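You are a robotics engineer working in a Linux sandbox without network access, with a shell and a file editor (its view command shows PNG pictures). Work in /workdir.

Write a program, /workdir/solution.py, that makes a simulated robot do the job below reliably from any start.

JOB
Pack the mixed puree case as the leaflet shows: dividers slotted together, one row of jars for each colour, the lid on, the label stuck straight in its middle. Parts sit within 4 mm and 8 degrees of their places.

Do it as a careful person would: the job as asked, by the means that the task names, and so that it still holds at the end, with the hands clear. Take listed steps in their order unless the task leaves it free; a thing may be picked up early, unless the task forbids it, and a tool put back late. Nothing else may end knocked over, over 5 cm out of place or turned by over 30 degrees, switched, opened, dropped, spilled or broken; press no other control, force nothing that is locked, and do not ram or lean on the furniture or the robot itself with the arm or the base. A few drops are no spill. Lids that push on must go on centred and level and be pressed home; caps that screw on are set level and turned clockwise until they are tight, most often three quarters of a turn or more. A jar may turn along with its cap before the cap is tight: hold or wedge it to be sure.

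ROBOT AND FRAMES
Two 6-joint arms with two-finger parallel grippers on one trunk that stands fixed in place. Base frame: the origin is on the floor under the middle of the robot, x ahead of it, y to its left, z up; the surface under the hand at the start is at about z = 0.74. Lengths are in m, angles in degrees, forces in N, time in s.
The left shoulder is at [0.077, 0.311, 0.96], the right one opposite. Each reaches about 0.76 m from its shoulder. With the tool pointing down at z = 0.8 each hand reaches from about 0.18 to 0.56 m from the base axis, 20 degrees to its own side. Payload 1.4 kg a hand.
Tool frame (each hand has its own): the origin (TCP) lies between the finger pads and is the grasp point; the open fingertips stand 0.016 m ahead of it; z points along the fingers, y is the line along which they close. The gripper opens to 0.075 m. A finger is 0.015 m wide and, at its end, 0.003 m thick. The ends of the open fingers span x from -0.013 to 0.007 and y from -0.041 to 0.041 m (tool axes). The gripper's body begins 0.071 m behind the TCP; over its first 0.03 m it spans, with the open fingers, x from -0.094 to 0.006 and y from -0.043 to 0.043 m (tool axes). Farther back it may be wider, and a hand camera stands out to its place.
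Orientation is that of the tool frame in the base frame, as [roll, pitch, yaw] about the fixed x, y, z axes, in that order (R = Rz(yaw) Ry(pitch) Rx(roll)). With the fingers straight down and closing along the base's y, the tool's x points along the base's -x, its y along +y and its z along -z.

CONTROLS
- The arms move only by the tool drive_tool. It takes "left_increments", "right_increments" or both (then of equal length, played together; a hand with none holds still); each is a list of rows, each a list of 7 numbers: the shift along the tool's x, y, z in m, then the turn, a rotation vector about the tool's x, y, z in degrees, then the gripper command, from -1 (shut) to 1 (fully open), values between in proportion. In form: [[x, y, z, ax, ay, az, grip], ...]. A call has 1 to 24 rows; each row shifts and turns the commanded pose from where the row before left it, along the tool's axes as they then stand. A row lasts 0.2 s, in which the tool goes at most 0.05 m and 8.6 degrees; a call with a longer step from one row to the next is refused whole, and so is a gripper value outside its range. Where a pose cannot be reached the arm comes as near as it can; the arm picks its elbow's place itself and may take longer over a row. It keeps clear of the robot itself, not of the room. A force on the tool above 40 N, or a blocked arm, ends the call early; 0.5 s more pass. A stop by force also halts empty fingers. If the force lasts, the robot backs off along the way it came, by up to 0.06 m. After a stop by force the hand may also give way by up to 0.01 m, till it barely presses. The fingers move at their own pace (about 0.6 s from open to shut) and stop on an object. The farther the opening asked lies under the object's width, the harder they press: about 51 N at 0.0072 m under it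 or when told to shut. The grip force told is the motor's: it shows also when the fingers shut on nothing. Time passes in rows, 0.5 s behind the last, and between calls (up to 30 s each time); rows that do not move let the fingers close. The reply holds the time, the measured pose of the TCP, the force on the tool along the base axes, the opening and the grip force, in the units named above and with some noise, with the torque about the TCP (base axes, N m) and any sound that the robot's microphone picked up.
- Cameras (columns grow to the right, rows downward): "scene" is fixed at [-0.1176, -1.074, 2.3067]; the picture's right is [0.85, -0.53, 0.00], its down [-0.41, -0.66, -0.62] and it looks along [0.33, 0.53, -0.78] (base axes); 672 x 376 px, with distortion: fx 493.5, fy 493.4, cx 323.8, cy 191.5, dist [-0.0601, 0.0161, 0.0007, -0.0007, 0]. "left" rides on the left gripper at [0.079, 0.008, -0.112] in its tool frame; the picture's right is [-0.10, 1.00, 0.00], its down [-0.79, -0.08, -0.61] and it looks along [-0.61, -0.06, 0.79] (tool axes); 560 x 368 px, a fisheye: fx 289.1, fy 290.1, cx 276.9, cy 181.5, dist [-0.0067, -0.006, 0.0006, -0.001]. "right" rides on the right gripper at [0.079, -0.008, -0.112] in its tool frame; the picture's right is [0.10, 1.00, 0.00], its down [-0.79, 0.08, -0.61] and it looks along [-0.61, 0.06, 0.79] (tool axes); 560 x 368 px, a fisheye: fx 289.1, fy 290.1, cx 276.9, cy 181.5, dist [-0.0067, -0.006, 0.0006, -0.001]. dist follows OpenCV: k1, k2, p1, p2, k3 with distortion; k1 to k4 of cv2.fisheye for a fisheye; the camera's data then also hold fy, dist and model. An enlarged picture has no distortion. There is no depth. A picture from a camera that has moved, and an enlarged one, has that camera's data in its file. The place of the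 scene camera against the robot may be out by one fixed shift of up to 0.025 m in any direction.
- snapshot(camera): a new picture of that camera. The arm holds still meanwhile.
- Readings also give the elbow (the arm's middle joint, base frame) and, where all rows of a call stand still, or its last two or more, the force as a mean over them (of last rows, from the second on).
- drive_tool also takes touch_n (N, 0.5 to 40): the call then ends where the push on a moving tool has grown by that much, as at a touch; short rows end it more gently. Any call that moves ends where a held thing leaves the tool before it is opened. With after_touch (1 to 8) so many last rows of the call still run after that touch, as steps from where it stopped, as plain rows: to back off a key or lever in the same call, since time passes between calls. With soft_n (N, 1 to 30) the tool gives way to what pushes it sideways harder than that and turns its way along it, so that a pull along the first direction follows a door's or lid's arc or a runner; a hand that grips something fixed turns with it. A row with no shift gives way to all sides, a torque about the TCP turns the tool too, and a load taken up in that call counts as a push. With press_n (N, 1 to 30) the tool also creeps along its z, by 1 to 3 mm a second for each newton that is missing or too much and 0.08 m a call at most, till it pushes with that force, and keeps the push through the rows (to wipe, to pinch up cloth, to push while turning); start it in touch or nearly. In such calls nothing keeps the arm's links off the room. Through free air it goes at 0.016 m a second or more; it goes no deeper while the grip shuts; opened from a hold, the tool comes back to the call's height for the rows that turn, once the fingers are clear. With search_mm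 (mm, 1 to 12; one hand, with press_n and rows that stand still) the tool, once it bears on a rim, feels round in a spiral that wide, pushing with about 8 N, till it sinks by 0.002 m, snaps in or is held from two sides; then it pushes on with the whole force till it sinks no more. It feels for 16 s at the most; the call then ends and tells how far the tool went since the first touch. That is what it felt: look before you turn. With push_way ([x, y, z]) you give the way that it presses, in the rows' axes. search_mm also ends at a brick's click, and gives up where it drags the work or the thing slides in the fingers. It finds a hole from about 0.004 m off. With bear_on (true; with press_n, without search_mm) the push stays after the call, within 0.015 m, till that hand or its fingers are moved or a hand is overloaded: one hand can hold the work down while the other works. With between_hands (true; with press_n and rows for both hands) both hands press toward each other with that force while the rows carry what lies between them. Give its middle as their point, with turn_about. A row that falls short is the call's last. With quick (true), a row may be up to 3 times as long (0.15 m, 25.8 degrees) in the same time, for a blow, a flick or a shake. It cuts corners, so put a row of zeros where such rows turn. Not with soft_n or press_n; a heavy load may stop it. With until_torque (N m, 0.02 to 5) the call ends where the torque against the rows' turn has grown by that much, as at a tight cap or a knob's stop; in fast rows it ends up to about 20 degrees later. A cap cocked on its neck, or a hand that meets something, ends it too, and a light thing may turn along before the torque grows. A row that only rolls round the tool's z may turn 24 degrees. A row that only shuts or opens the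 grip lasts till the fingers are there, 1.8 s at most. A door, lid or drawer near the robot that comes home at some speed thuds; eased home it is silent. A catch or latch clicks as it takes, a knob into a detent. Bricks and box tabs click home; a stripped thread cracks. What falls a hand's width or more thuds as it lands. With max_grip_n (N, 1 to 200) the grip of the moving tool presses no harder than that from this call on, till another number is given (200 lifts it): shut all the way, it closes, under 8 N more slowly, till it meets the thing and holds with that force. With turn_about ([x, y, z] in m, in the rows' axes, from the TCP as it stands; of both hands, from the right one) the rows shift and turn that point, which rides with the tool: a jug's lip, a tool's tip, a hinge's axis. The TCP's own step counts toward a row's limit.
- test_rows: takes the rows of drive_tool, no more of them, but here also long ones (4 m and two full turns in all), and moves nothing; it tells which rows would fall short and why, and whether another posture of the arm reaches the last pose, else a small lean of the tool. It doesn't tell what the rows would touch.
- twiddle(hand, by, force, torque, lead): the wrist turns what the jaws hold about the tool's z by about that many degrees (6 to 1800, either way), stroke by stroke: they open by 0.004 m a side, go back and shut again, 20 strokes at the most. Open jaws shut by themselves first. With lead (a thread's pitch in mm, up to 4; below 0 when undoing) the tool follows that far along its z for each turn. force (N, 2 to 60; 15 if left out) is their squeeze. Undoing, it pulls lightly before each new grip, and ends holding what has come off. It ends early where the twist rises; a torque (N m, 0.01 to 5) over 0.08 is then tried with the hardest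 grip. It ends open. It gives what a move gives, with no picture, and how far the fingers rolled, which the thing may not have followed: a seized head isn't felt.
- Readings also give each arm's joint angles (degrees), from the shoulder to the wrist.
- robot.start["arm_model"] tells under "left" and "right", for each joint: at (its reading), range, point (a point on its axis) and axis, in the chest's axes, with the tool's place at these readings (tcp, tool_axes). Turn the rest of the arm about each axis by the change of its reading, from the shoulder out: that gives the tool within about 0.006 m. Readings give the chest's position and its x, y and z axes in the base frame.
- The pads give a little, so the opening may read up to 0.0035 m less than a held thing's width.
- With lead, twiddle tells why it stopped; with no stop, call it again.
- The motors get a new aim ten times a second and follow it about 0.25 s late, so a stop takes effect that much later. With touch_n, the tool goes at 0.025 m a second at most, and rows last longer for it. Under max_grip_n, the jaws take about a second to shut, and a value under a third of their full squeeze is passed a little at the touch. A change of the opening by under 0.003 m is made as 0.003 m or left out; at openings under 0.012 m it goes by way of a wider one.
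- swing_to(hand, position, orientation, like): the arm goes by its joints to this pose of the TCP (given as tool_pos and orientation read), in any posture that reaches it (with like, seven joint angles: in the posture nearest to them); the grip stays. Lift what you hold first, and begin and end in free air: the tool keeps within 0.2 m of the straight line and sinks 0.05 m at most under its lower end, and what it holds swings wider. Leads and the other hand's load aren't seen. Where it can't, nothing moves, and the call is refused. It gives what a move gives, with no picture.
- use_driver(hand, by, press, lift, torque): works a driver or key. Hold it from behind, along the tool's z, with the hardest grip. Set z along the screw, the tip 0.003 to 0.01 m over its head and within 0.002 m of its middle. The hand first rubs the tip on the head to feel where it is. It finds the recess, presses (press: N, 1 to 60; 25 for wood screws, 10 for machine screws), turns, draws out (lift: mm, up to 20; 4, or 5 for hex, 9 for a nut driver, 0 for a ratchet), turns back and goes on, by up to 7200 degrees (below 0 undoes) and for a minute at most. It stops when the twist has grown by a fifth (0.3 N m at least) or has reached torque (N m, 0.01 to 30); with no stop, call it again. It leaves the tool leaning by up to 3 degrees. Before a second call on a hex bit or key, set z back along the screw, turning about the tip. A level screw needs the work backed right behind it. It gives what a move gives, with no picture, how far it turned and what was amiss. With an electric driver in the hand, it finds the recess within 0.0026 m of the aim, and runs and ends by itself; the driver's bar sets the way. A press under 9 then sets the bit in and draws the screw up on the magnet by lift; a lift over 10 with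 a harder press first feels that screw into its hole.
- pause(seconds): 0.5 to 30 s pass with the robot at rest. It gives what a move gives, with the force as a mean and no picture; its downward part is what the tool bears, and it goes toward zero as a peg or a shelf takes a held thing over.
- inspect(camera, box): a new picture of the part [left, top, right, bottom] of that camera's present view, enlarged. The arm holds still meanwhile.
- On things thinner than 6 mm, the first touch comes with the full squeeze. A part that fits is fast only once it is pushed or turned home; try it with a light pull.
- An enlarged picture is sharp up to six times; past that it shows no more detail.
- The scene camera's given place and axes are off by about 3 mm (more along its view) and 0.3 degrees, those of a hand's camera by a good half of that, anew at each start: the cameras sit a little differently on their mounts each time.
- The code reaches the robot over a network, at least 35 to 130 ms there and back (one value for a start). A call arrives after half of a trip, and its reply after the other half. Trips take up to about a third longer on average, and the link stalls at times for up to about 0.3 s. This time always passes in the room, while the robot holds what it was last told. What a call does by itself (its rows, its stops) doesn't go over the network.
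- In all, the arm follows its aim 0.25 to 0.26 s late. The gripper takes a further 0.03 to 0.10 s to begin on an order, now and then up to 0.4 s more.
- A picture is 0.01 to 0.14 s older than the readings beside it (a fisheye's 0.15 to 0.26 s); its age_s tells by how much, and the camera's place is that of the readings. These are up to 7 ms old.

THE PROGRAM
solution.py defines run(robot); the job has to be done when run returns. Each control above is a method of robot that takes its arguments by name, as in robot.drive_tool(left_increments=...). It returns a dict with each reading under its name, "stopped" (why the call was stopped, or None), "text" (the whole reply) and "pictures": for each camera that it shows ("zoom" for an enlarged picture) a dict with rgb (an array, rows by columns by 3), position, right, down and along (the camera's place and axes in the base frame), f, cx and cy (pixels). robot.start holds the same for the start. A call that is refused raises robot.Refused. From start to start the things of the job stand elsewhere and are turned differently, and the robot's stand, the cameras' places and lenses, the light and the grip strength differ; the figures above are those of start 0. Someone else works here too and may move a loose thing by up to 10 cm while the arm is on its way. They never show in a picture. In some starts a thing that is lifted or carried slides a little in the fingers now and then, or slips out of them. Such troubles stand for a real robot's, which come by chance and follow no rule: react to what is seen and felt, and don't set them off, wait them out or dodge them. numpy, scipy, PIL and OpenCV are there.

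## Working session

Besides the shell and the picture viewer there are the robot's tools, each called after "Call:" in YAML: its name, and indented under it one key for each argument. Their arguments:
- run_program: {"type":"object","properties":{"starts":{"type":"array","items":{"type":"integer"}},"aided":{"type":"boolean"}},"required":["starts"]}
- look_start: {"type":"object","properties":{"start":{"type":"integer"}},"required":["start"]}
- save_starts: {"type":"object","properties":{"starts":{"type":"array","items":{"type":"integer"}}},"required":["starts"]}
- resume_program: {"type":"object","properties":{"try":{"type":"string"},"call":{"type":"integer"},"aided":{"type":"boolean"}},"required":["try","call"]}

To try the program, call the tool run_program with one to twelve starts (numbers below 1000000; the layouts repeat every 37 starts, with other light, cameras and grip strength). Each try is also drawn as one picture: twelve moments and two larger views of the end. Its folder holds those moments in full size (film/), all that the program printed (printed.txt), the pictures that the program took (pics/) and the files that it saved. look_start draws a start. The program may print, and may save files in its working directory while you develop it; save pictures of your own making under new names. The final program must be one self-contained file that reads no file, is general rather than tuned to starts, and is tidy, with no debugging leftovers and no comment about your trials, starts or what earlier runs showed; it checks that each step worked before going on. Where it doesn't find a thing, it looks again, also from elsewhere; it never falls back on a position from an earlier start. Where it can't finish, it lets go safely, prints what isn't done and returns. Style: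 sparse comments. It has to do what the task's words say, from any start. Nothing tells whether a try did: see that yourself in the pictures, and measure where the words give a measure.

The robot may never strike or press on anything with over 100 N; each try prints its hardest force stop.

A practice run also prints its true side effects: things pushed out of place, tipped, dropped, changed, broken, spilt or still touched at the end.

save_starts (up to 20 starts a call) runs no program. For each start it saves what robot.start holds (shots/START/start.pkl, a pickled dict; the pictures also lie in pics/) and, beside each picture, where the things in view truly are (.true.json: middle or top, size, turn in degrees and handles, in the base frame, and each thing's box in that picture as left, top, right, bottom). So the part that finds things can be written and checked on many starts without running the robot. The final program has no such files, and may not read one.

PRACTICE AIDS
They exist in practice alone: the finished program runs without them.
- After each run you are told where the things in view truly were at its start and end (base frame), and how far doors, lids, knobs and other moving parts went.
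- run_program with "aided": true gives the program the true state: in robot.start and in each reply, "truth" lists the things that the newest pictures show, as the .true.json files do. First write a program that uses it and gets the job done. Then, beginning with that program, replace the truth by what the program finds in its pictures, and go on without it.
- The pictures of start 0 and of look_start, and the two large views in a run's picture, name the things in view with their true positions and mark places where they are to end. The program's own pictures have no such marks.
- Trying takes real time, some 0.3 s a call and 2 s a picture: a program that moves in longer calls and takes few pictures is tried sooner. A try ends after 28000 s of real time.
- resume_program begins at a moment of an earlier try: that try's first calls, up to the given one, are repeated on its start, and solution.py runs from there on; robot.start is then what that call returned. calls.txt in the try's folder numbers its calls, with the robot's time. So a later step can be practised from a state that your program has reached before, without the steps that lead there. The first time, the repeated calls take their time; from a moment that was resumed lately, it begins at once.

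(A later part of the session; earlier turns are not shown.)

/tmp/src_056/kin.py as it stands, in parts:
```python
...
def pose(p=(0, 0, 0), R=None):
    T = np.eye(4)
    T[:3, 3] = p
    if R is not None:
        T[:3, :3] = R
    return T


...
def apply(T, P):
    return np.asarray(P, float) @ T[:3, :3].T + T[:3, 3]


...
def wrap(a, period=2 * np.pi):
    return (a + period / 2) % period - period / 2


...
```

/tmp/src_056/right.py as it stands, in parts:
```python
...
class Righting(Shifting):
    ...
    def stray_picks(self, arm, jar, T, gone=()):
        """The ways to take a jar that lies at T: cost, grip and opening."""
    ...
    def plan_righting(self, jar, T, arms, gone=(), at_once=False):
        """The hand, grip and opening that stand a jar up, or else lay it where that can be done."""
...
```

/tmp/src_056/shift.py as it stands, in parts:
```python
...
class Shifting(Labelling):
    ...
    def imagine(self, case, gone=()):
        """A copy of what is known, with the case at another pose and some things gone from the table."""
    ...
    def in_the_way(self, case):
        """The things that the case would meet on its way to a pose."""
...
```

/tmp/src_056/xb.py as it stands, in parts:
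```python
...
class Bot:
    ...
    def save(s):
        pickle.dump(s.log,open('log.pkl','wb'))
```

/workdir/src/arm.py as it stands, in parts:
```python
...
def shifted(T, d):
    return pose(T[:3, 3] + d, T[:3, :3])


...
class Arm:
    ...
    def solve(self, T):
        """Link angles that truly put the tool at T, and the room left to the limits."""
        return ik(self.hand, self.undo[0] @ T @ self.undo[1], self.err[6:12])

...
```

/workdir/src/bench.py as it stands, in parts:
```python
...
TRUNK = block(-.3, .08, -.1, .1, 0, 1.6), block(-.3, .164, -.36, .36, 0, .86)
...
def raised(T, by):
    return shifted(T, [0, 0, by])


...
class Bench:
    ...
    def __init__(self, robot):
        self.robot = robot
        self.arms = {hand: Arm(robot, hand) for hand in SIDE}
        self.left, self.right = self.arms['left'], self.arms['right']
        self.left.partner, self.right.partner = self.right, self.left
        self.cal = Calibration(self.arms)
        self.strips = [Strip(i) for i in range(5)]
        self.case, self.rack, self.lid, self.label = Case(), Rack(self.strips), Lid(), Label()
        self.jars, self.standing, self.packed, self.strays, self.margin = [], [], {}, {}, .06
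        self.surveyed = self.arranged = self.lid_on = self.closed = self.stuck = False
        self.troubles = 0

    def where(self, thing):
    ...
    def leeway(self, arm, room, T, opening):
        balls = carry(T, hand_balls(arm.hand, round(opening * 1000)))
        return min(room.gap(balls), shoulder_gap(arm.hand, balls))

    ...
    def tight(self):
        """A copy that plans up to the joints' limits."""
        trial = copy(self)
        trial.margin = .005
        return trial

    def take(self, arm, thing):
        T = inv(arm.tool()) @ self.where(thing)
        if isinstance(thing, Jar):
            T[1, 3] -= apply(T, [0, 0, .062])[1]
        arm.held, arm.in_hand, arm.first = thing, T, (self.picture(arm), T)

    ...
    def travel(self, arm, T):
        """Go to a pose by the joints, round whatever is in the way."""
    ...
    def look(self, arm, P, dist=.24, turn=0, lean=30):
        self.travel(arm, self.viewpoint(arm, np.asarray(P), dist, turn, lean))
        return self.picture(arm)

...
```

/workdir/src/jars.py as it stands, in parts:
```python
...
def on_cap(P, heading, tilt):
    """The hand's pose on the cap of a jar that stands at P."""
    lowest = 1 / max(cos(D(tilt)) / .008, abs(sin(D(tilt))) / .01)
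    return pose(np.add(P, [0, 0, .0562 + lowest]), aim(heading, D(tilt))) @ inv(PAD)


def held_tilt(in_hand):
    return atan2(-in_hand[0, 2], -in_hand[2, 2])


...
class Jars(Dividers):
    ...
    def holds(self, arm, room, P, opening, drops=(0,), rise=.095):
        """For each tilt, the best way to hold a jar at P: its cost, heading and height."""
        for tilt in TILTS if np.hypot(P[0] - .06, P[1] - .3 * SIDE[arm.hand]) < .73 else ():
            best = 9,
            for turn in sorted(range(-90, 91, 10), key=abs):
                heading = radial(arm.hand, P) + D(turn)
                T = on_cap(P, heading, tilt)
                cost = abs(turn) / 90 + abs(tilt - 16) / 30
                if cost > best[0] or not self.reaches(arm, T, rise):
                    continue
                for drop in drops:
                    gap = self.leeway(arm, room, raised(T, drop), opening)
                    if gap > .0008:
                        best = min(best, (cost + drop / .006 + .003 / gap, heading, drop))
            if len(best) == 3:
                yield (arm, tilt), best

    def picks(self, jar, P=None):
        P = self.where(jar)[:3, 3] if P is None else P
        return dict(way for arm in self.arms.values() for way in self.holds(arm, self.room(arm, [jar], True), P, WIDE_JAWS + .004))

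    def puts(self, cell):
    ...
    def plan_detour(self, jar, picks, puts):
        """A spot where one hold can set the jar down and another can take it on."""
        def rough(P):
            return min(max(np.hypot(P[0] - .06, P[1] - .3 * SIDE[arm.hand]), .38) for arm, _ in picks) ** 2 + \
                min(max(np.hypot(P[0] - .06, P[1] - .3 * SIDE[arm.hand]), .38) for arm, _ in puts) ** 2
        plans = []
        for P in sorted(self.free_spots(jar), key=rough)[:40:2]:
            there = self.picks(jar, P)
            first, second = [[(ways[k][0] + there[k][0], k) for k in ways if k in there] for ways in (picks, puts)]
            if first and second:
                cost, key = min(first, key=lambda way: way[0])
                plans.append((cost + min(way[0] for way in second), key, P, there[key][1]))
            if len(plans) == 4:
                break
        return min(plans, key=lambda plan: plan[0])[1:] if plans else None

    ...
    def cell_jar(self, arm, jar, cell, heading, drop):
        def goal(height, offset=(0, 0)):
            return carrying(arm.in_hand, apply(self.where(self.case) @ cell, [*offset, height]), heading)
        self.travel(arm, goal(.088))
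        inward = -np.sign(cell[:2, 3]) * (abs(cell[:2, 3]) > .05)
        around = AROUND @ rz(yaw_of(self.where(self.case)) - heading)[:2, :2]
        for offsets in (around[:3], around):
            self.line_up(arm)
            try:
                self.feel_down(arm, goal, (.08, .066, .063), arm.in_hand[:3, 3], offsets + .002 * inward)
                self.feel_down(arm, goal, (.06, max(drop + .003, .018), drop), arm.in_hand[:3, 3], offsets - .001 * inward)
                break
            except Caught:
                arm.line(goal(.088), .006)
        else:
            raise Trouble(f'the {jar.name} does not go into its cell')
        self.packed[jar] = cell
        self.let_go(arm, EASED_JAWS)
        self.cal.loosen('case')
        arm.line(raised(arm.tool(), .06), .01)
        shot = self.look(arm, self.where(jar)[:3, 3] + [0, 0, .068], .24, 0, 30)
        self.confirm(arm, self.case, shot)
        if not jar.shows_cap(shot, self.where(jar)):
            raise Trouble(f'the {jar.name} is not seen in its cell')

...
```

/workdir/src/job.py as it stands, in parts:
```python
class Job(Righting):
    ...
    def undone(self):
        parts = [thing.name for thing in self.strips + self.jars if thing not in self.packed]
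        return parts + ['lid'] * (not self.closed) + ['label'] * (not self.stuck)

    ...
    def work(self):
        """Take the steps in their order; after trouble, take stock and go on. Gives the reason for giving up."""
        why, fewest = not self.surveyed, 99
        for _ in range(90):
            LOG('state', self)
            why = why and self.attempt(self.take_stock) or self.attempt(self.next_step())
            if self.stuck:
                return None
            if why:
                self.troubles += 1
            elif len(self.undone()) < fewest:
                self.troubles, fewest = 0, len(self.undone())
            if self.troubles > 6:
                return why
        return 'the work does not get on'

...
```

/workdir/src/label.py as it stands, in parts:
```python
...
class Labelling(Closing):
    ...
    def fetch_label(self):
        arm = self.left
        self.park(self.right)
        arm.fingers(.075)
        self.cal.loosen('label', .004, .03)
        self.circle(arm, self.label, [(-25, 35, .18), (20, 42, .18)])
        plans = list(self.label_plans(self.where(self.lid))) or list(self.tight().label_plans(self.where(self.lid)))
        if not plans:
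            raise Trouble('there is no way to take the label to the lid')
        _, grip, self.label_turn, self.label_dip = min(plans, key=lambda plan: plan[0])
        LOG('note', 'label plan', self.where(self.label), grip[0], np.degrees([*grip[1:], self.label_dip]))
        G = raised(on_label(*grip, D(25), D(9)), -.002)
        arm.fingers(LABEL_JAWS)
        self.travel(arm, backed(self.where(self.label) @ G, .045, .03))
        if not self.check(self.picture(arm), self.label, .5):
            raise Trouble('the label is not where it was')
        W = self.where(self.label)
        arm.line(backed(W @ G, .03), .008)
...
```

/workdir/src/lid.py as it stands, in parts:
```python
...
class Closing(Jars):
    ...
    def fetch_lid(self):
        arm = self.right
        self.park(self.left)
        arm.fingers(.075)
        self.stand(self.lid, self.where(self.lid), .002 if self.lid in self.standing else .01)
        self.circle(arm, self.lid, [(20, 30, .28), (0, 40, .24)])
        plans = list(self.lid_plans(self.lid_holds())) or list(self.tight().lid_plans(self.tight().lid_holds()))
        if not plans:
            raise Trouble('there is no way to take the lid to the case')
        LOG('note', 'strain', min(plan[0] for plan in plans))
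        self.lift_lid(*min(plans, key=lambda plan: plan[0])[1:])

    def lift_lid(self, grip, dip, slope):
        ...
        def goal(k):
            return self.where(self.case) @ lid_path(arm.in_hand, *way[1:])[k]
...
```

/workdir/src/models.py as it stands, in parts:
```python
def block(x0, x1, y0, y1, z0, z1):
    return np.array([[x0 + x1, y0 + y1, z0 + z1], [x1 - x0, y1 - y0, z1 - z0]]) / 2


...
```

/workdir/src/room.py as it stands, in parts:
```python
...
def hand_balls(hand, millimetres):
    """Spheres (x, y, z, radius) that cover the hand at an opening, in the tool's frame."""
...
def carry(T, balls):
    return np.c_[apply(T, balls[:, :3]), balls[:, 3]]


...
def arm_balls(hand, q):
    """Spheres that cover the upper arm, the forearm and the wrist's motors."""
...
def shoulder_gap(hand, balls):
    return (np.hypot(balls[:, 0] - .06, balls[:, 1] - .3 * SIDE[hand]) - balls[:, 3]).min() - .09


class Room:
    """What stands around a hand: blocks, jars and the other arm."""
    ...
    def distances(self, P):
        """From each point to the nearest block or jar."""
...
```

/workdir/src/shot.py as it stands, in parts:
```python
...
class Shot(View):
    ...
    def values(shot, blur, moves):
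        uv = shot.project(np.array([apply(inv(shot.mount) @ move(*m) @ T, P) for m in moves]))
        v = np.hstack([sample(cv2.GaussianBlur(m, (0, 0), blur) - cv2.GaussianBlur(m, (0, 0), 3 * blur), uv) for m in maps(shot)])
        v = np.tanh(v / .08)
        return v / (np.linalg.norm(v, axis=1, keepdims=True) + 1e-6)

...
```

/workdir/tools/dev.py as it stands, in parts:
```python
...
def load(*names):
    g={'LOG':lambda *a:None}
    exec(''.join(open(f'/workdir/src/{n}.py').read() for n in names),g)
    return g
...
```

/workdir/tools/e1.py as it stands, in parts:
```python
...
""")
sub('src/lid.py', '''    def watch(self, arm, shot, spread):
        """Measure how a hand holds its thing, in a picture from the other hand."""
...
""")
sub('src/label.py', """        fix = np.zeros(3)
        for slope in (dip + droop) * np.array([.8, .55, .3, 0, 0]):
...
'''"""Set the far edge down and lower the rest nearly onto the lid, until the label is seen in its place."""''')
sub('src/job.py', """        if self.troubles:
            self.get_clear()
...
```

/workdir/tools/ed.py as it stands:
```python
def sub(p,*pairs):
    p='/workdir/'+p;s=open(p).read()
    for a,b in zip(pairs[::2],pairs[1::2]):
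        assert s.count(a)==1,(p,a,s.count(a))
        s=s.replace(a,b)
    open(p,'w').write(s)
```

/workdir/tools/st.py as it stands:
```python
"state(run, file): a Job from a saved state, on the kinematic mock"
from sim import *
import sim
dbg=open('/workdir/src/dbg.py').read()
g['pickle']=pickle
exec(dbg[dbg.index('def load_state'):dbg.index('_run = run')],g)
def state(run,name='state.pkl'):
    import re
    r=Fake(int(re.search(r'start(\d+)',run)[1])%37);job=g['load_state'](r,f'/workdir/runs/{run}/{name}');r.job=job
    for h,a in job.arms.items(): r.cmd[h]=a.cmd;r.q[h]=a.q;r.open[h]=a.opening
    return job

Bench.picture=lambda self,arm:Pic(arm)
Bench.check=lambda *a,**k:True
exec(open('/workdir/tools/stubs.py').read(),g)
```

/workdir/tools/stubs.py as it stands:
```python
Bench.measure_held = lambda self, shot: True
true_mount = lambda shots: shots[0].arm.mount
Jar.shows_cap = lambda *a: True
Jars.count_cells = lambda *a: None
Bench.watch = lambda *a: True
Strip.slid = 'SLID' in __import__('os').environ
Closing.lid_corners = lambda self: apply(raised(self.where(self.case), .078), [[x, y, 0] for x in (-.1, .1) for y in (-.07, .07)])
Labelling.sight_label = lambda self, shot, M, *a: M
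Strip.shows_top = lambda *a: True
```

```bash
cd /workdir; cat src/arm.py; awk -F'[#/ ]' '$2>=104 && $2<=106' runs/058_start49/log.txt | grep -vE " (cap|spot|sink|state) " | cut -c1-170; for s in 52 41 38 47 51; do echo == $s; grep -E " (lay|sight|pin) " runs/058_start$s/log.txt | tail -7 | head -5 | cut -c1-12,75-190; grep -E " (lay|note pin) " runs/058_start$s/log.txt | tail -2; done
```

```text
class Trouble(RuntimeError):
    pass


class Caught(Trouble):
    pass


def reading(reply, hand):
    return pose(reply[hand + '_tool_pos'], Rot.from_euler('xyz', reply[hand + '_orientation'], degrees=True).as_matrix())


def shortfall(reply):
    """Why a call did not get to its end; the joints' usual lag doesn't count."""
    lags = re.findall(r'short by ([\d.]+) m and ([\d.]+) degrees', reply['text'])
    if 'would meet' in reply['text'] or any(float(way) > .015 or float(turn) > 8 for way, turn in lags):
        return 'a pose is out of reach'
    return reply['stopped']


def difference(A, B):
    """The nudge that takes pose A to pose B."""
    M = inv(A) @ B
    return np.r_[M[:3, 3], rotvec(M[:3, :3])]


def between(A, B, s):
    return nudge(A, s * difference(A, B))


def shifted(T, d):
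    return pose(T[:3, 3] + d, T[:3, :3])


def mount_errors(hand, err):
    base = pose([.06, .3 * SIDE[hand], .96])
    return nudge(base, err[:6]) @ inv(base), nudge(pose(), err[12:])


def true_tool(hand, q, err):
    """The tool's pose with the errors of stand, joints and hand mount."""
    stand, flange = mount_errors(hand, err)
    return stand @ fk(hand, q + err[6:12]) @ flange


def torques(hand, q, load, own=1):
    """What the weights of a load and of the arm itself ask of each joint."""
    origins, axes, T = chain(hand, q)
    masses = ((origins[2], 1.1 * own, 2), (origins[3], .72 * own, 3), (origins[4], .62 * own, 4),
              (apply(T, [-.03, 0, -.09]), .7 * own, 6), (T[:3, 3], load, 6))
    return sum(9.81 * mass * np.cross(axes, P - origins)[:, 2] * (np.arange(6) < n) for P, mass, n in masses)


class Arm:
    PLAY = np.radians([.15, .08, .02, .03, .11, .09])
    GIVE = np.radians([0, .06, .02, .35, .3, 0])
    DEAD = np.radians([.03, .05, .05, .08, .08, .15])
    STIFF = np.array([80., 80, 80, 35, 35, 35])

    def __init__(self, robot, hand):
        self.robot, self.hand = robot, hand
        self.friction = np.radians([.35, 1.1, .65, .62, .62, .6])
        self.bias = np.radians([0, 0, -.4, .2, 0, 0])
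        self.correct(np.zeros(18))
        self.cmd = reading(robot.start, hand)
        self.mount = inv(self.cmd) @ View(robot.start['pictures'][hand]).told
        self.q = ik(hand, self.cmd)[0]
        self.play = np.zeros(6)
        self.way = np.zeros(6)
        self.opening = robot.start[hand + '_opening']
        self.grip, self.synced = 1., False
        self.held = self.in_hand = self.came = self.first = self.partner = None

    def correct(self, err):
        self.err, self.undo = err, [inv(T) for T in mount_errors(self.hand, err)]

    def load(self):
        return self.held.weight if self.held else 0

    def flex(self, q):
        return -self.GIVE * torques(self.hand, q, self.load())

    def link(self):
        return self.q + self.play + self.flex(self.q)

    def tool(self):
        return true_tool(self.hand, self.link(), self.err)

    def solve(self, T):
        """Link angles that truly put the tool at T, and the room left to the limits."""
        return ik(self.hand, self.undo[0] @ T @ self.undo[1], self.err[6:12])

    def sag(self, q):
        return torques(self.hand, q, self.load(), 0) / self.STIFF

    def take(self, reply):
        q = ik(self.hand, reading(reply, self.hand))[0]
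        self.q, self.play = q, np.clip(self.play - (q - self.q), -self.PLAY, self.PLAY)
        self.opening = reply[self.hand + '_opening']

    def send(self, poses, still=1, **options):
        rows, at = [], self.cmd
        for T in poses:
            d = difference(at, T)
            n = int(max(np.linalg.norm(d[:3]) / .049, np.linalg.norm(d[3:]) / .148)) + 1
            for k in range(n):
                step = difference(between(at, T, k / n), between(at, T, (k + 1) / n))
                rows.append([*map(float, step[:3]), *map(float, np.degrees(step[3:])), self.grip])
            at = T
        rows += [[0.] * 6 + [self.grip]] * still
        for k in range(0, len(rows), 24):
            reply = self.robot.drive_tool(**{self.hand + '_increments': rows[k:k + 24]}, **options)
            why = shortfall(reply)
            self.synced &= 'out of reach' not in reply['text']
            LOG('text', [line for line in reply['text'].splitlines() if re.search('reach|sound|hear|stopped|thud|click', line)])
            loose = self.held and 'left the tool' in str(why)
            if loose:
                reply = self.robot.drive_tool(**{self.hand + '_increments': [[0.] * 6 + [self.grip]] * 8})
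                why = f'the {self.held.name} came loose'
                LOG('note', 'loose', self.held.name, reply[self.hand + '_opening'])
            if self.held and (reply[self.hand + '_opening'] < .5 * self.held.width or loose and not self.held.width):
                LOG('note', 'lost', self.held.name, why)
                why, self.held = f'the {self.held.name} slipped out', None
            if why:
                self.take(reply)
                self.cmd, self.synced = reading(reply, self.hand), False
                self.way[:] = 0
                LOG('stopped', self.hand, why)
                raise Trouble(why)
        self.cmd = at
        self.partner.take(reply)
        return reply

    def sync(self):
        """Make the commanded pose known again; needs free air."""
        T = fk(self.hand, self.q)
        angles = Rot.from_matrix(T[:3, :3]).as_euler('xyz', degrees=True)
        try:
            reply = self.robot.swing_to(hand=self.hand, position=T[:3, 3].tolist(), orientation=angles.tolist())
        except self.robot.Refused:
            return
        self.take(reply)
        self.cmd, self.synced = T, True
        self.way[:] = 0

    def relax(self):
        """Stop pushing against whatever holds the hand back."""
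        self.take(self.send([fk(self.hand, self.q + self.bias + self.sag(self.q))]))
        self.way[:] = 0

    def follow(self, path, still=1):
        """Run through link angles, leading each joint by its friction and play."""
        q, play, way = self.q.copy(), self.play.copy(), self.way.copy()
        lead = ik(self.hand, self.cmd)[0] - q - self.sag(q)
        poses, turned = [], np.array([q, play])
        for link in path:
            link = link - self.flex(link)
            e = link - q - play
            go = abs(e) > self.DEAD
            sign = np.sign(e)
            care = np.where((sign != way) & (len(path) == 1), .75, 1)
            lead = np.where(go, self.bias + sign * self.friction * care, lead)
            if not poses and len(path) > 1 and (go & (sign != way)).any():
                poses.append(fk(self.hand, q + lead + self.sag(q)))
            turned = np.where(go & (sign != way), [q, play], turned)
            play = np.where(go, -sign * self.PLAY, play)
            q = np.where(go, link - play, q)
            way = np.where(go, sign, way)
            poses.append(fk(self.hand, np.clip(q + lead + self.sag(q), LO + .005, HI - .005)))
        far = abs(q - self.q).max() > .08
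        reply = self.send(poses, still)
        self.q, self.play = turned
        self.take(reply)
        self.way = way
        short = (q - self.q) * go * (care == 1)
        if abs(short).max() > .1:
            self.synced = False
        short = np.clip(short, -.012, .012) * .6 if far else np.clip(short, -.006, .006) * .3
        self.bias += short
        self.friction = np.clip(self.friction + .2 * short * way, .003, .028)

    def miss(self, T, point=(0, 0, 0)):
        """How far a point of the tool is from where pose T has it, and the turn between them."""
        now = self.tool()
        return apply(T, point) - apply(now, point), np.linalg.norm(difference(now, T)[3:])

    def settle(self, T, tol=.001, point=(0, 0, 0), tries=6):
        for _ in range(tries):
            d, turn = self.miss(T, point)
            if np.linalg.norm(d * [1, 1, .5]) < tol and turn < 10 * tol:
                return True
            self.follow(self.links([T]))
        return False

    def sink(self, goal, start, end, point, step=.003):
        """Go down along goal(height) in small, corrected steps; gives the height where the hand stays."""
        height, idle, waits = start, 0, 0
        d = self.miss(goal(height), point)[0]
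        while idle < 3 and height - d[2] > end + .001:
            last = height - d[2]
            waits = waits + 1 if np.hypot(*d[:2]) > .0015 and waits < 2 and d[2] > -.003 else 0
            height = max(min(height - step * (not waits), last), last - .006, end - .002)
            self.follow(self.links([goal(height)]))
            d = self.miss(goal(height), point)[0]
            idle = idle + 1 if height - d[2] > last - .001 and d[2] < -.002 else 0
            LOG('sink', '%.1f' % ((height - d[2]) * 1e3), d * 1e3)
        return height - d[2]

    def through(self, stops, pace=.02, still=1):
        """Go along straight lines, by about the pace in each row."""
        poses = []
        for A, B in zip([self.tool()] + stops, stops):
            d = difference(A, B)
            n = int(max(np.linalg.norm(d[:3]) / pace, np.linalg.norm(d[3:]) / min(.1, 6 * pace))) + 1
            poses += [between(A, B, (k + 1) / n) for k in range(n)]
        self.follow(self.links(poses), still)

    def line(self, T, pace=.02, still=1):
        self.through([T], pace, still)

    def links(self, poses):
        solved = [self.solve(T) for T in poses]
        if min(room for _, room in solved) < -.1:
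            raise Trouble('a pose is out of reach')
        return [q for q, _ in solved]

    def fingers(self, width, force=None, rows=2):
        self.grip = float(np.clip(2 * width / .075 - 1, -1, 1))
        self.take(self.send([], rows, **({'max_grip_n': force} if force else {})))
        return self.opening
#104/601 check right case n111/111 odd1.0 d[-0.1  0.4 -0.8] [0.1 0.  0.1]
#104/601 direct green jar 1 left 32 (0.928 -0.138 0) (1.05 -0.803 0) [28.5 -0. ]
#105/605 check left green jar 1 n65/89 odd0.4 d[-0.9 -0.1  0.2] [-0. -0. -0.]
#106/607 check left green jar 1 n63/82 odd0.6 d[ 0.7 -0.4  0.4] [ 0.  -0.  -0.1]
#106/608 text ["left hand out of reach, approached as far as the arm can: row 5 (row 5: the arm would meet the robot's body; short by 0.005 m and 0.0 degrees)"]
#106/608 stopped left a pose is out of reach
#106/608 note trouble a pose is out of reach
== 52
#154/920 sigd[-0.7  1.4  2.2] [-3.3 -0.1  1.4] (-0.0016 0.0394 -0.0001|[-8.8  0.1  1.4])
#154/920 lay
#155/922 sigd[-0.1  1.8  2. ] [-3.  -0.   1.5] (-0.0011 0.0397 -0.0001|[-8.5  0.1  1.5])
#155/922 lay
#155/922 not
#155/922 lay 11 [ 2.2 -0.   0. ] [ 0.1  0.3 -0.4]
#155/922 note pin (0.5593 -0.1044 0.8341|[-180.    32.  -128.4])
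== 41
#150/1003 si1.0 d[0.2 3.  0.4] [-0.6 -0.  -0.3] (0.0004 0.0410 -0.0003|[-6.1 -0.  -0.3])
#150/1003 la
#151/1009 siodd0.6 d[0.4 1.4 0.2] [-0.4 -0.  -0.5] (0.0007 0.0394 -0.0001|[-5.9 -0.1 -0.4])
#151/1009 la
#151/1009 no
#151/1009 lay 11 [0.9 1.1 0. ] [1.  1.2 0.5]
#151/1009 note pin (0.3996 -0.0392 0.8347|[-180.    16.  -142.5])
== 38
#146/952 sigdd0.9 d[0.8 2.4 0.5] [-0.7  0.   0.4] (0.0006 0.0404 -0.0002|[-6.2  0.1  0.4])
#146/952 lay
#147/958 sig.6 d[-0.7  1.3  1.1] [-1.6  0.   0.2] (-0.0009 0.0393 -0.0001|[-7.1  0.   0.2])
#147/958 lay
#147/958 not
#147/958 lay 11 [0.6 0.7 0. ] [ 0.5  0.3 -1.3]
#147/958 note pin (0.4767 -0.1764 0.8345|[-180.    16.  -163.5])
== 47
#148/947 sig.7 d[-1.4  1.2  0.9] [-1.3  0.  -1.3] (-0.0006 0.0391 -0.0001|[-6.8 -0.1 -1.3])
#148/947 lay
#149/953 sigdd0.9 d[-0.3  1.5  0.4] [-0.6  0.  -1.4] (0.0007 0.0395 -0.0001|[-6.1 -0.1 -1.4])
#149/953 lay
#149/953 not
#149/953 lay 11 [ 0.4 -0.3  0. ] [0.2 0.4 0.1]
#149/953 note pin (0.4922 -0.1777 0.8346|[ 180.    16.  -134.3])
== 51
#144/936 sig.0 d[-0.6  2.8  0.4] [-0.6  0.  -0.8] (-0.0001 0.0407 -0.0002|[-6.1 -0.1 -0.8])
#144/936 lay
#145/940 sig.0 d[0.8 2.2 0.8] [-1.2  0.  -0.9] (0.0014 0.0402 -0.0002|[-6.7 -0.1 -0.9])
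#145/940 lay
#145/940 not
#145/940 lay 11 [0.2 0.  0. ] [-0.5 -0.5  0.1]
#145/940 note pin (0.4559 -0.0469 0.8348|[180.   16.  -87.6])
```

```bash
cd /workdir; cat src/kin.py
```

```text
import re
import time
from copy import copy
from functools import lru_cache
from itertools import islice, product
from math import acos, atan2, cos, hypot, sin

import numpy as np
import cv2
from scipy.optimize import linear_sum_assignment
from scipy.spatial import ConvexHull
from scipy.spatial.distance import cdist
from scipy.spatial.transform import Rotation as Rot

SIDE = {'left': 1, 'right': -1}
LO = np.radians([-148, -88, 2, -88, 2, -118])
HI = np.radians([148, 118, 175, 88, 178, 118])
FOLDED = np.radians(155)
FLIP = np.diag([-1., 1, -1])


def rx(a):
    c, s = cos(a), sin(a)
    return np.array([[1, 0, 0], [0, c, -s], [0, s, c]])


def ry(a):
    c, s = cos(a), sin(a)
    return np.array([[c, 0, s], [0, 1, 0], [-s, 0, c]])


def rz(a):
    c, s = cos(a), sin(a)
    return np.array([[c, -s, 0], [s, c, 0], [0, 0, 1]])


def pose(p=(0, 0, 0), R=None):
    T = np.eye(4)
    T[:3, 3] = p
    if R is not None:
        T[:3, :3] = R
    return T


def inv(T):
    return pose(-T[:3, :3].T @ T[:3, 3], T[:3, :3].T)


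def apply(T, P):
    return np.asarray(P, float) @ T[:3, :3].T + T[:3, 3]


def rotvec(R):
    return Rot.from_matrix(R).as_rotvec()


def rotmat(v):
    return cv2.Rodrigues(np.asarray(v, float))[0]


def wrap(a, period=2 * np.pi):
    return (a + period / 2) % period - period / 2


def aim(heading, tilt=0.):
    """Tool axes with level jaws, the fingers leaning from straight down toward the heading."""
    return rz(heading) @ ry(-tilt) @ FLIP


def pinch(heading, dip, roll):
    """Tool axes with one finger above the other, pointing along the heading and down by the dip."""
    return aim(heading, np.pi / 2 - dip) @ rz(roll)


def chain(hand, q):
    """Joint origins, joint axes and the tool's pose."""
    R0 = rz(q[0])
    base = np.array([.06, .3 * SIDE[hand], .96])
    shoulder = base + R0 @ [.02, 0, 0]
    elbow = shoulder + R0 @ ry(q[1]) @ [0, 0, .264]
    wrist = elbow + R0 @ ry(q[1] + q[2] - np.pi / 2) @ [.245, 0, .06]
    R4 = R0 @ ry(q[1] + q[2] + q[3] - np.pi)
    cross = wrist + R4 @ [0, 0, -.074]
    R5 = R4 @ rx(q[4] - np.pi / 2)
    R = R5 @ rz(q[5]) @ FLIP
    origins = np.array([base, shoulder, elbow, wrist, cross, cross])
    axes = np.array([R0[:, 2], R0[:, 1], R0[:, 1], R0[:, 1], R4[:, 0], R5[:, 2]])
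    return origins, axes, pose(cross + R @ [.044, 0, .1663], R)


def fk(hand, q):
    return chain(hand, q)[2]


def ik(hand, T, offset=0.):
    """Joint angles with the elbow up, and the room left to the nearest limit (below 0: out of reach)."""
    (xx, yx, zx, px), (xy, yy, zy, py), (xz, _, zz, pz), _ = T.tolist()
    x, y, z = px - .044 * xx - .1663 * zx - .06, py - .044 * xy - .1663 * zy - .3 * SIDE[hand], pz - .044 * xz - .1663 * zz - .96
    yaw = atan2(y, x)
    c, s = cos(yaw), sin(yaw)
    pitch = atan2(-c * zx - s * zy, -zz)
    swing = acos(max(-1, min(1, s * zx - c * zy)))
    roll = atan2(s * xx - c * xy, c * yy - s * yx)
    r, h = hypot(x, y) - .02 + .074 * sin(pitch), z + .074 * cos(pitch)
    a, b, d = .264, hypot(.245, .06), hypot(r, h)
    bend = acos(max(-1, min(1, (d * d - a * a - b * b) / (2 * a * b))))
    q1 = atan2(r, h) - atan2(b * sin(bend), a + b * cos(bend))
    q2 = bend + atan2(.06, .245)
    q = np.array([yaw, q1, q2, pitch + np.pi - q1 - q2, swing, roll]) - offset
    return q, min(*(q - LO).tolist(), *(HI - q).tolist(), FOLDED - q[2], (bend - .35) / 2 + 10 * min(a + b - d, 0))
```

```bash
cd /workdir/tools; cat > t_pin.py <<'E'
from dev import *
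import re,glob
g=load('kin');globals().update(g)
for f in sorted(glob.glob('/workdir/runs/05[7-9]_*/log.txt')+glob.glob('/workdir/runs/06*/log.txt')):
    L=open(f).read().splitlines()
    i=[k for k,l in enumerate(L) if 'note pin (' in l]
    if not i: continue
    i=i[-1];k=int(L[i][1:].split('/')[0])
    num=lambda s:[float(x) for x in re.findall(r'-?\d+\.?\d*',s)]
    v=num(L[i].split('pin')[1]);T=pose(v[:3],Rot.from_euler('xyz',v[3:],degrees=True).as_matrix());toe=apply(T,[.006,0,.016])
    before=num([l for l in L[:i] if ' sight ' in l][-1].split('(')[-1]);after=num([l for l in L[i:] if ' laid ' in l][0].split('laid')[1])
    lid=pickle.load(open(f.replace('log.txt','log.pkl'),'rb'))['log'][k-1]['things']['lid']
    y=(toe-lid[:3,3])[:2];ya=np.degrees(np.arctan2(y[1],y[0]));rad=np.degrees(np.arctan2(toe[1]+.3,toe[0]-.06))
    print(f.split('/')[-2],'y-dir %.0f rel radial %.0f rel heading %.0f tilt %.0f'%(ya,wrap(ya-rad,360),wrap(ya-v[5]-180,360),v[4]),'shift x %.1f y %.1f'%((after[0]-before[0]-.038*np.radians(after[5]))*1e3,(after[1]+.038-before[1])*1e3),'final %.1f %.1f'%(after[0]*1e3,after[1]*1e3))
E
timeout 400 python t_pin.py; grep -h "would meet" ../runs/*/log.txt | wc -l; grep -l "would meet" ../runs/*/log.txt | head -30
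```

```text
057_start39 y-dir -4 rel radial -37 rel heading -67 tilt 48 shift x 0.1 y -1.3 final 0.8 -1.1
057_start40 y-dir -110 rel radial -134 rel heading -134 tilt 16 shift x -1.3 y -2.8 final -0.5 -2.9
057_start42 y-dir 3 rel radial -20 rel heading -50 tilt 24 shift x 2.1 y -2.1 final 1.5 -1.8
057_start45 y-dir -109 rel radial -147 rel heading -147 tilt 16 shift x -0.5 y -2.1 final -0.4 -1.8
057_start50 y-dir 15 rel radial -1 rel heading -61 tilt 16 shift x -0.0 y -1.5 final -0.2 -2.1
058_start38 y-dir -92 rel radial -108 rel heading -108 tilt 16 shift x 0.0 y -3.0 final -0.4 -1.7
058_start41 y-dir -149 rel radial 173 rel heading 173 tilt 16 shift x -0.3 y -3.2 final -0.1 -1.8
058_start47 y-dir 11 rel radial -5 rel heading -35 tilt 16 shift x 0.2 y -3.0 final -0.1 -1.5
058_start51 y-dir 25 rel radial -7 rel heading -67 tilt 16 shift x -1.0 y 0.1 final -0.3 2.3
058_start52 y-dir -4 rel radial -26 rel heading -56 tilt 32 shift x 0.1 y 0.1 final 0.3 1.8
15
../runs/043_start4/log.txt
../runs/043_start5/log.txt
../runs/044_start0/log.txt
../runs/046_start0/log.txt
../runs/050_start19/log.txt
../runs/051_start6/log.txt
../runs/058_start49/log.txt
```

```bash
cd /workdir/tools; for f in $(grep -l "would meet" ../runs/*/log.txt); do grep -H "would meet" $f | head -1 | cut -c9-200; done; cat > t_m.py <<'E'
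from st import *
job=state('058_start49','state_601.pkl')
jar=[j for j in job.jars if j.name=='green jar 1'][0];P=job.where(jar)[:3,3];arm=job.left
print(P)
for up in (.035,.002):
    T=raised(on_cap(P,-.138,32),up);q,sp=arm.solve(T);print(np.degrees(q),sp)
    room=Room([(pose(),s) for s in TRUNK],[],[])
    B=arm_balls('left',q);print(np.c_[B*1e3,(room.distances(B[:,:3])-B[:,3])*1e3].round());print('hand',job.leeway(arm,room,T,.064))
    H=carry(T,hand_balls('left',64));print(H[-8:].round(3))
for k,v in job.picks(jar).items(): print(k[0].hand,k[1],v)
E
timeout 200 python t_m.py; ls ../runs/058_start49/film | head -20
```

```text
043_start4/log.txt:#155/962 text ["right hand out of reach, approached as far as the arm can: row 6 (row 6: the arm would meet the robot's body; short by 0.005 m and 0.0 degrees)"]
043_start5/log.txt:#139/886 text ["right hand out of reach, approached as far as the arm can: row 6 (row 6: the arm would meet the robot's body; short by 0.005 m and 0.0 degrees)"]
044_start0/log.txt:#2/905 text ['left hand out of reach, approached as far as the arm can: row 1 (row 1: the arm would meet the other arm; short by 0.005 m and 2.0 degrees)']
046_start0/log.txt:#9/943 text ['left hand out of reach, approached as far as the arm can: row 4 (row 4: the arm would meet the other arm; short by 0.006 m and 0.0 degrees)']
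050_start19/log.txt:#137/862 text ['right hand out of reach, approached as far as the arm can: row 18 (row 18: the arm would meet the other arm; short by 0.003 m and 3.0 degrees)']
051_start6/log.txt:#145/981 text ['left hand out of reach, approached as far as the arm can: row 3 (row 3: the arm would meet the other arm; short by 0.006 m and 0.0 degrees)']
058_start49/log.txt:#106/608 text ["left hand out of reach, approached as far as the arm can: row 5 (row 5: the arm would meet the robot's body; short by 0.005 m and 0.0 degrees)"]
[0.3 0.4 0.7]
[ 30.5  -6.8 145.9  15.1  69.1 -34. ] 0.1589166796618411
[[  71.  306. 1026.   44.  122.]
 [  64.  302. 1091.   44.  158.]
 [  57.  298. 1157.   44.  154.]
 [  50.  294. 1222.   44.  150.]
 [ 115.  332. 1227.   44.  191.]
 [ 139.  347. 1195.   44.  210.]
 [ 163.  361. 1162.   44.  230.]
 [ 188.  375. 1130.   44.  227.]
 [ 212.  390. 1097.   44.  200.]
 [ 236.  404. 1065.   44.  178.]
 [ 282.  431. 1025.   35.  180.]
 [ 310.  447. 1040.   35.  212.]
 [ 276.  428. 1062.   35.  206.]]
hand 0.0566553431472302
[[0.3 0.4 0.9 0. ]
 [0.2 0.4 0.9 0. ]
 [0.2 0.4 0.9 0. ]
 [0.2 0.4 0.9 0. ]
 [0.2 0.4 0.9 0. ]
 [0.2 0.4 0.9 0. ]
 [0.3 0.4 1.  0. ]
 [0.3 0.4 1.  0. ]]
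[ 30.7  -0.3 149.9   4.7  69.  -34.1] 0.0893274780793365
[[  77.  310. 1026.   44.  122.]
 [  77.  310. 1092.   44.  166.]
 [  76.  310. 1158.   44.  166.]
 [  76.  309. 1224.   44.  165.]
 [ 140.  347. 1216.   44.  211.]
 [ 159.  359. 1178.   44.  226.]
 [ 178.  370. 1141.   44.  238.]
 [ 196.  381. 1104.   44.  203.]
 [ 215.  392. 1067.   44.  172.]
 [ 234.  403. 1030.   44.  145.]
 [ 282.  432.  992.   35.  156.]
 [ 309.  448. 1007.   35.  189.]
 [ 276.  428. 1029.   35.  179.]]
hand 0.049585172176509686
[[0.3 0.4 0.9 0. ]
 [0.2 0.4 0.9 0. ]
 [0.2 0.4 0.9 0. ]
 [0.2 0.4 0.9 0. ]
 [0.2 0.4 0.9 0. ]
 [0.2 0.4 0.9 0. ]
 [0.3 0.4 0.9 0. ]
 [0.3 0.4 1.  0. ]]
left 8 (np.float64(0.32574537909559126), np.float64(0.38604060441798144), 0)
left 16 (np.float64(0.09173152205373872), np.float64(0.38604060441798144), 0)
left 24 (np.float64(0.5372782024838078), np.float64(0.38604060441798144), 0)
left 32 (np.float64(0.9275853040890824), np.float64(-0.13755817118031738), 0)
left 40 (np.float64(1.411021808483011), np.float64(-0.48662402157918333), 0)
left 48 (np.float64(1.676401978651577), np.float64(-0.48662402157918333), 0)
left 56 (np.float64(2.068486737786443), np.float64(-0.6611569467786163), 0)
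left 64 (np.float64(2.4129947552828805), np.float64(-0.6611569467786163), 0)
00_0s.png
01_60s.png
02_108s.png
03_180s.png
04_250s.png
05_385s.png
06_531s.png
07_780s.png
08_914s.png
09_1133s.png
10_1335s.png
11_1608s.png
```

```bash
cd /workdir/tools; cat > t_m.py <<'E'
from st import *
job=state('058_start49','state_601.pkl')
jar=[j for j in job.jars if j.name=='green jar 1'][0];P=job.where(jar)[:3,3];arm=job.left
for up in (.008,.002):
    T=raised(on_cap(P,-.138,32),up);q,sp=arm.solve(T)
    H=carry(T,hand_balls('left',64));print((H[-7:]*1e3).round(),shoulder_gap('left',H))
E
timeout 200 python t_m.py; grep -n "TRUNK\|shoulder_gap" ../src/*.py | cut -c1-120; python -c "
from PIL import Image
a=Image.open('/workdir/runs/058_start49/film/07_780s.png');print(a.size);a.save('/tmp/m.png')"
```

```text
[[180. 429. 871.  20.]
 [167. 431. 877.  22.]
 [187. 428. 897.  18.]
 [201. 426. 912.  18.]
 [218. 424. 922.  18.]
 [276. 407. 948.  40.]
 [254. 410. 982.  40.]] 0.0566553431472302
[[180. 429. 865.  20.]
 [167. 431. 871.  22.]
 [187. 428. 891.  18.]
 [201. 426. 906.  18.]
 [218. 424. 916.  18.]
 [276. 407. 942.  40.]
 [254. 410. 976.  40.]] 0.0566553431472302
../src/bench.py:7:TRUNK = block(-.3, .08, -.1, .1, 0, 1.6), block(-.3, .164, -.36, .36, 0, .86)
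../src/bench.py:74:        blocks += [(pose(), solid) for solid in TRUNK] + [(T, t.hull) for t, T in self.strays.items()
../src/bench.py:88:        return min(room.gap(np.r_[balls, arm_balls(arm.hand, q)]), shoulder_gap(arm.hand, balls))
../src/bench.py:92:        return min(room.gap(balls), shoulder_gap(arm.hand, balls))
../src/room.py:58:def shoulder_gap(hand, balls):
(640, 400)
```

View /tmp/m.png

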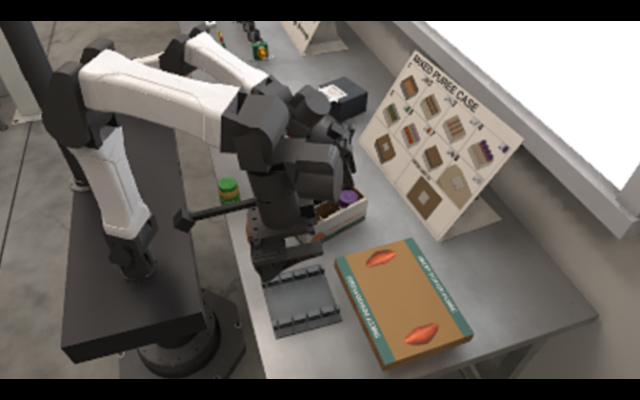

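```bash
cd /workdir/tools; cat ../start0/pics/000_scene.json | head -c 900; cat > t_p.py <<'E'
from dev import *
import json
g=load('kin');globals().update(g)
c=json.load(open('/workdir/start0/pics/000_scene.json'))
im=cv2.imread('/workdir/start0/pics/000_scene.png');s=im.shape[1]/672
im=cv2.resize(im,None,fx=2/s,fy=2/s,interpolation=cv2.INTER_CUBIC)
R=np.array([c['right'],c['down'],c['along']]);p=np.array(c['position'])
def pr(P):
    Q=(np.array(P,float)-p)@R.T
    return cv2.projectPoints(Q[None],np.zeros(3),np.zeros(3),np.array([[493.5,0,323.8],[0,493.4,191.5],[0,0,1]]),np.array([-0.0601, 0.0161, 0.0007, -0.0007, 0]))[0][0,0]*2
for y in (.36,.46):
  pts=[pr([x,yy,.86]) for x,yy in ((-.1,-y),(.164,-y),(.164,y),(-.1,y))]
  cv2.polylines(im,[np.int32(pts)],True,(0,255,255) if y<.4 else (255,255,0),1)
cv2.imwrite('/tmp/m.png',im[100:752,200:1100])
E
python t_p.py
```

```text
{"position": [-0.1176, -1.074, 2.3067], "right": [0.8475, -0.5308, 0.0], "down": [-0.4149, -0.6625, -0.6236], "along": [0.331, 0.5285, -0.7817], "f": 493.5, "cx": 323.8, "cy": 191.5, "fy": 493.4, "dist": [-0.0601, 0.0161, 0.0007, -0.0007, 0], "model": "radial", "age_s": 0.108}
```

View /tmp/m.png

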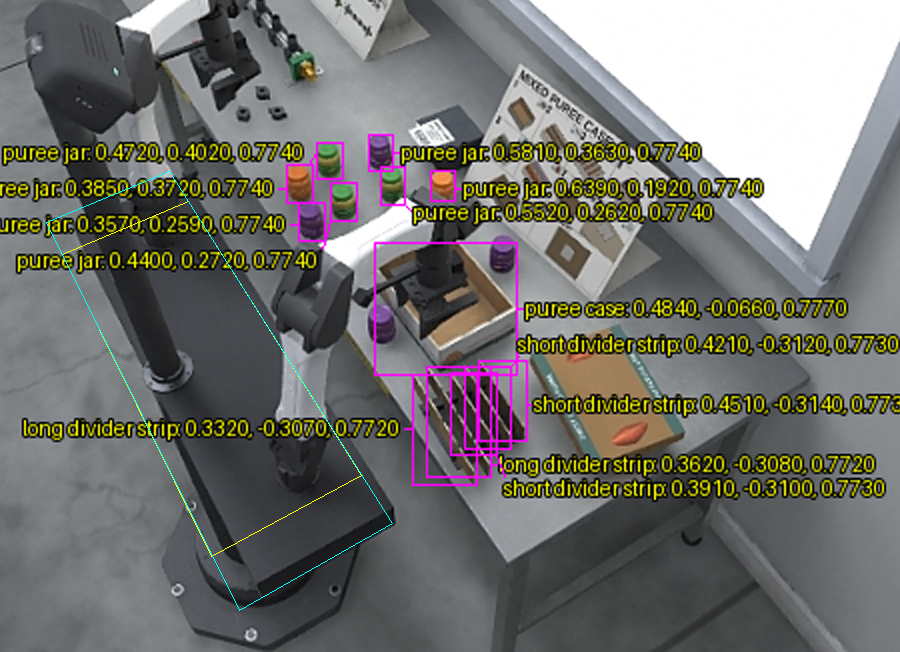

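```bash
cd /workdir/tools; cat > /tmp/e.py <<'E'
from ed import sub
sub('src/bench.py', "block(-.3, .164, -.36, .36, 0, .86)", "block(-.3, .164, -.46, .46, 0, .86)",
"        self.troubles = 0\n", "        self.troubles, self.tried = 0, []\n",
'''    def take(self, arm, thing):''', '''    def choose(self, plans):
        """The cheapest plan without its cost; after repeated trouble, one of the next."""
        return sorted(plans, key=lambda plan: plan[0])[min(self.troubles // 2 * 2, len(plans) - 1)][1:]

    def take(self, arm, thing):''')
sub('src/jars.py', '''            best = 9,
''', '''            best = 9,
            failures = sum(a is arm and abs(t - tilt) < 9 and np.linalg.norm(Q - P) < .02 for a, t, Q in self.tried)
''', "cost = abs(turn) / 90 + abs(tilt - 16) / 30\n", "cost = abs(turn) / 90 + abs(tilt - 16) / 30 + 1.5 * failures * (self.troubles > 1)\n",
'''        P = self.where(jar)[:3, 3]
        shot = self.look(arm, P + [0, 0, .05]''', '''        P = self.where(jar)[:3, 3]
        self.tried.append((arm, tilt, P))
        shot = self.look(arm, P + [0, 0, .05]''',
'''        self.travel(arm, goal(.088))
''', '''        self.tried.append((arm, np.degrees(held_tilt(arm.in_hand)), apply(self.where(self.case), cell[:3, 3])))
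        self.travel(arm, goal(.088))
''')
sub('src/job.py', "self.troubles, fewest = 0, len(self.undone())", "self.troubles, self.tried, fewest = 0, [], len(self.undone())")
sub('src/lid.py', "self.lift_lid(*min(plans, key=lambda plan: plan[0])[1:])", "self.lift_lid(*self.choose(plans))")
sub('src/label.py', "_, grip, self.label_turn, self.label_dip = min(plans, key=lambda plan: plan[0])", "grip, self.label_turn, self.label_dip = self.choose(plans)")
sub('src/shift.py', "return min(plans, key=lambda plan: plan[0])[1:] if plans else None", "return self.choose(plans) if plans else None")
sub('src/right.py', "return min(plans, key=lambda plan: plan[0])[1:] if plans else None", "return self.choose(plans) if plans else None")
E
PYTHONPATH=. python /tmp/e.py; sed -n 46,71p ../src/dbg.py; ls ../runs/056_start41/state_* | tr '\n' ' '; cat > t_m.py <<'E'
from st import *
import time
job=state('056_start41','state_908.pkl');job.tried=[]
job.strays={j:pose([.663,-.121,.7655],Rot.from_euler('xyz',[-88,90,0],degrees=True).as_matrix()) for j in job.jars if j.name=='green jar 4'}
jar,T=next(iter(job.strays.items()));C=job.where(job.case);print(C[:3,3],T)
arms=list(job.arms.values())
t=time.time();print(job.plan_righting(jar,T,arms),time.time()-t)
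for dx,dy in [(0,.03),(0,.06),(0,.1),(-.03,0),(-.06,0),(-.03,.03),(-.06,.06),(-.1,0)]:
    tr=job.imagine(shifted(C,[dx,dy,0]));t=time.time()
    p=[len(list(tr.stray_picks(a,jar,T))) for a in arms];t1=time.time()-t
    print(dx,dy,p,bool(tr.plan_righting(jar,T,arms)),bool(tr.tight().plan_righting(jar,T,arms)),[x.name for x in job.in_the_way(shifted(C,[dx,dy,0]))],round(t1,1),round(time.time()-t,1))
E
timeout 400 python t_m.py
```

```text
def _shot(self, pic, arm):
    _init(self, pic, arm); self.pic = pic
Shot.__init__ = _shot
def save_state(job, path):
    n = lambda t: t and t.name
    arms = {h: {k: (n(v) if k == 'held' else v) for k, v in vars(a).items() if k not in ('robot', 'first', 'partner')} for h, a in job.arms.items()}
    pickle.dump(dict(arms=arms, cal=(job.cal.slots, job.cal.x, job.cal.P), standing=[n(t) for t in job.standing], rack=[n(t) for t in job.rack.strips],
                     packed={n(t): T for t, T in job.packed.items()}, strays={n(t): T for t, T in job.strays.items()}, rest={k: v for k, v in vars(job).items() if isinstance(v, (np.ndarray, float, int))}), open(path, 'wb'))
def load_state(robot, path):
    S = pickle.load(open(path, 'rb'))
    def init(a, robot, hand): a.robot = robot; a.first = None; vars(a).update(S['arms'][hand]); a.correct(a.err)
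    Arm.__init__ = init
    job = Job(robot); job.jars = [Jar(c, i) for c in Jar.HUES for i in range(4)]
    by = {t.name: t for t in job.jars + job.strips + [job.case, job.rack, job.lid, job.label]}; by[None] = None
    job.cal.slots, job.cal.x, job.cal.P = S['cal']; vars(job).update(S['rest'])
    if job.lid_on: job.lid.z = job.lid.level = .818
    job.standing = [by[n] for n in S['standing']]; job.rack.strips = [by[n] for n in S['rack']]; job.packed = {by[n]: T for n, T in S['packed'].items()}
    job.strays = {by[n]: T for n, T in S.get('strays', {}).items()}
    for a in job.arms.values(): a.held = by[a.held]
    return job
_run = run
def run(robot):
    try: _run(Counted(robot))
    except Exception: LOG(traceback.format_exc()); print(traceback.format_exc().splitlines()[-1][:150])
    if 'JOB' in globals(): save_state(JOB, 'state.pkl')
    pickle.dump(dict(log=SHOTS, moves=MOVES, truth=robot.start.get('truth')), open('log.pkl', 'wb'))
../runs/056_start41/state_0.pkl ../runs/056_start41/state_1000.pkl ../runs/056_start41/state_146.pkl ../runs/056_start41/state_192.pkl ../runs/056_start41/state_236.pkl ../runs/056_start41/state_286.pkl ../runs/056_start41/state_330.pkl ../runs/056_start41/state_371.pkl ../runs/056_start41/state_417.pkl ../runs/056_start41/state_467.pkl ../runs/056_start41/state_474.pkl ../runs/056_start41/state_543.pkl ../runs/056_start41/state_589.pkl ../runs/056_start41/state_685.pkl ../runs/056_start41/state_731.pkl ../runs/056_start41/state_771.pkl ../runs/056_start41/state_784.pkl ../runs/056_start41/state_820.pkl ../runs/056_start41/state_861.pkl ../runs/056_start41/state_908.pkl ../runs/056_start41/state_954.pkl [ 0.5 -0.   0.7] [[ 0.  -1.   0.   0.7]
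 [ 0.   0.   1.  -0.1]
 [-1.  -0.   0.   0.8]
 [ 0.   0.   0.   1. ]]
None 0.09589076042175293
0 0.03 [0, 0] False False [] 0.0 0.2
0 0.06 [0, 0] False False [] 0.0 0.2
0 0.1 [0, 0] False False [] 0.0 0.2
-0.03 0 [0, 0] False False [] 0.0 0.2
-0.06 0 [0, 0] False False [] 0.0 0.2
-0.03 0.03 [0, 0] False False [] 0.0 0.2
-0.06 0.06 [0, 0] False False [] 0.0 0.2
-0.1 0 [0, 0] False False [] 0.0 0.2
```

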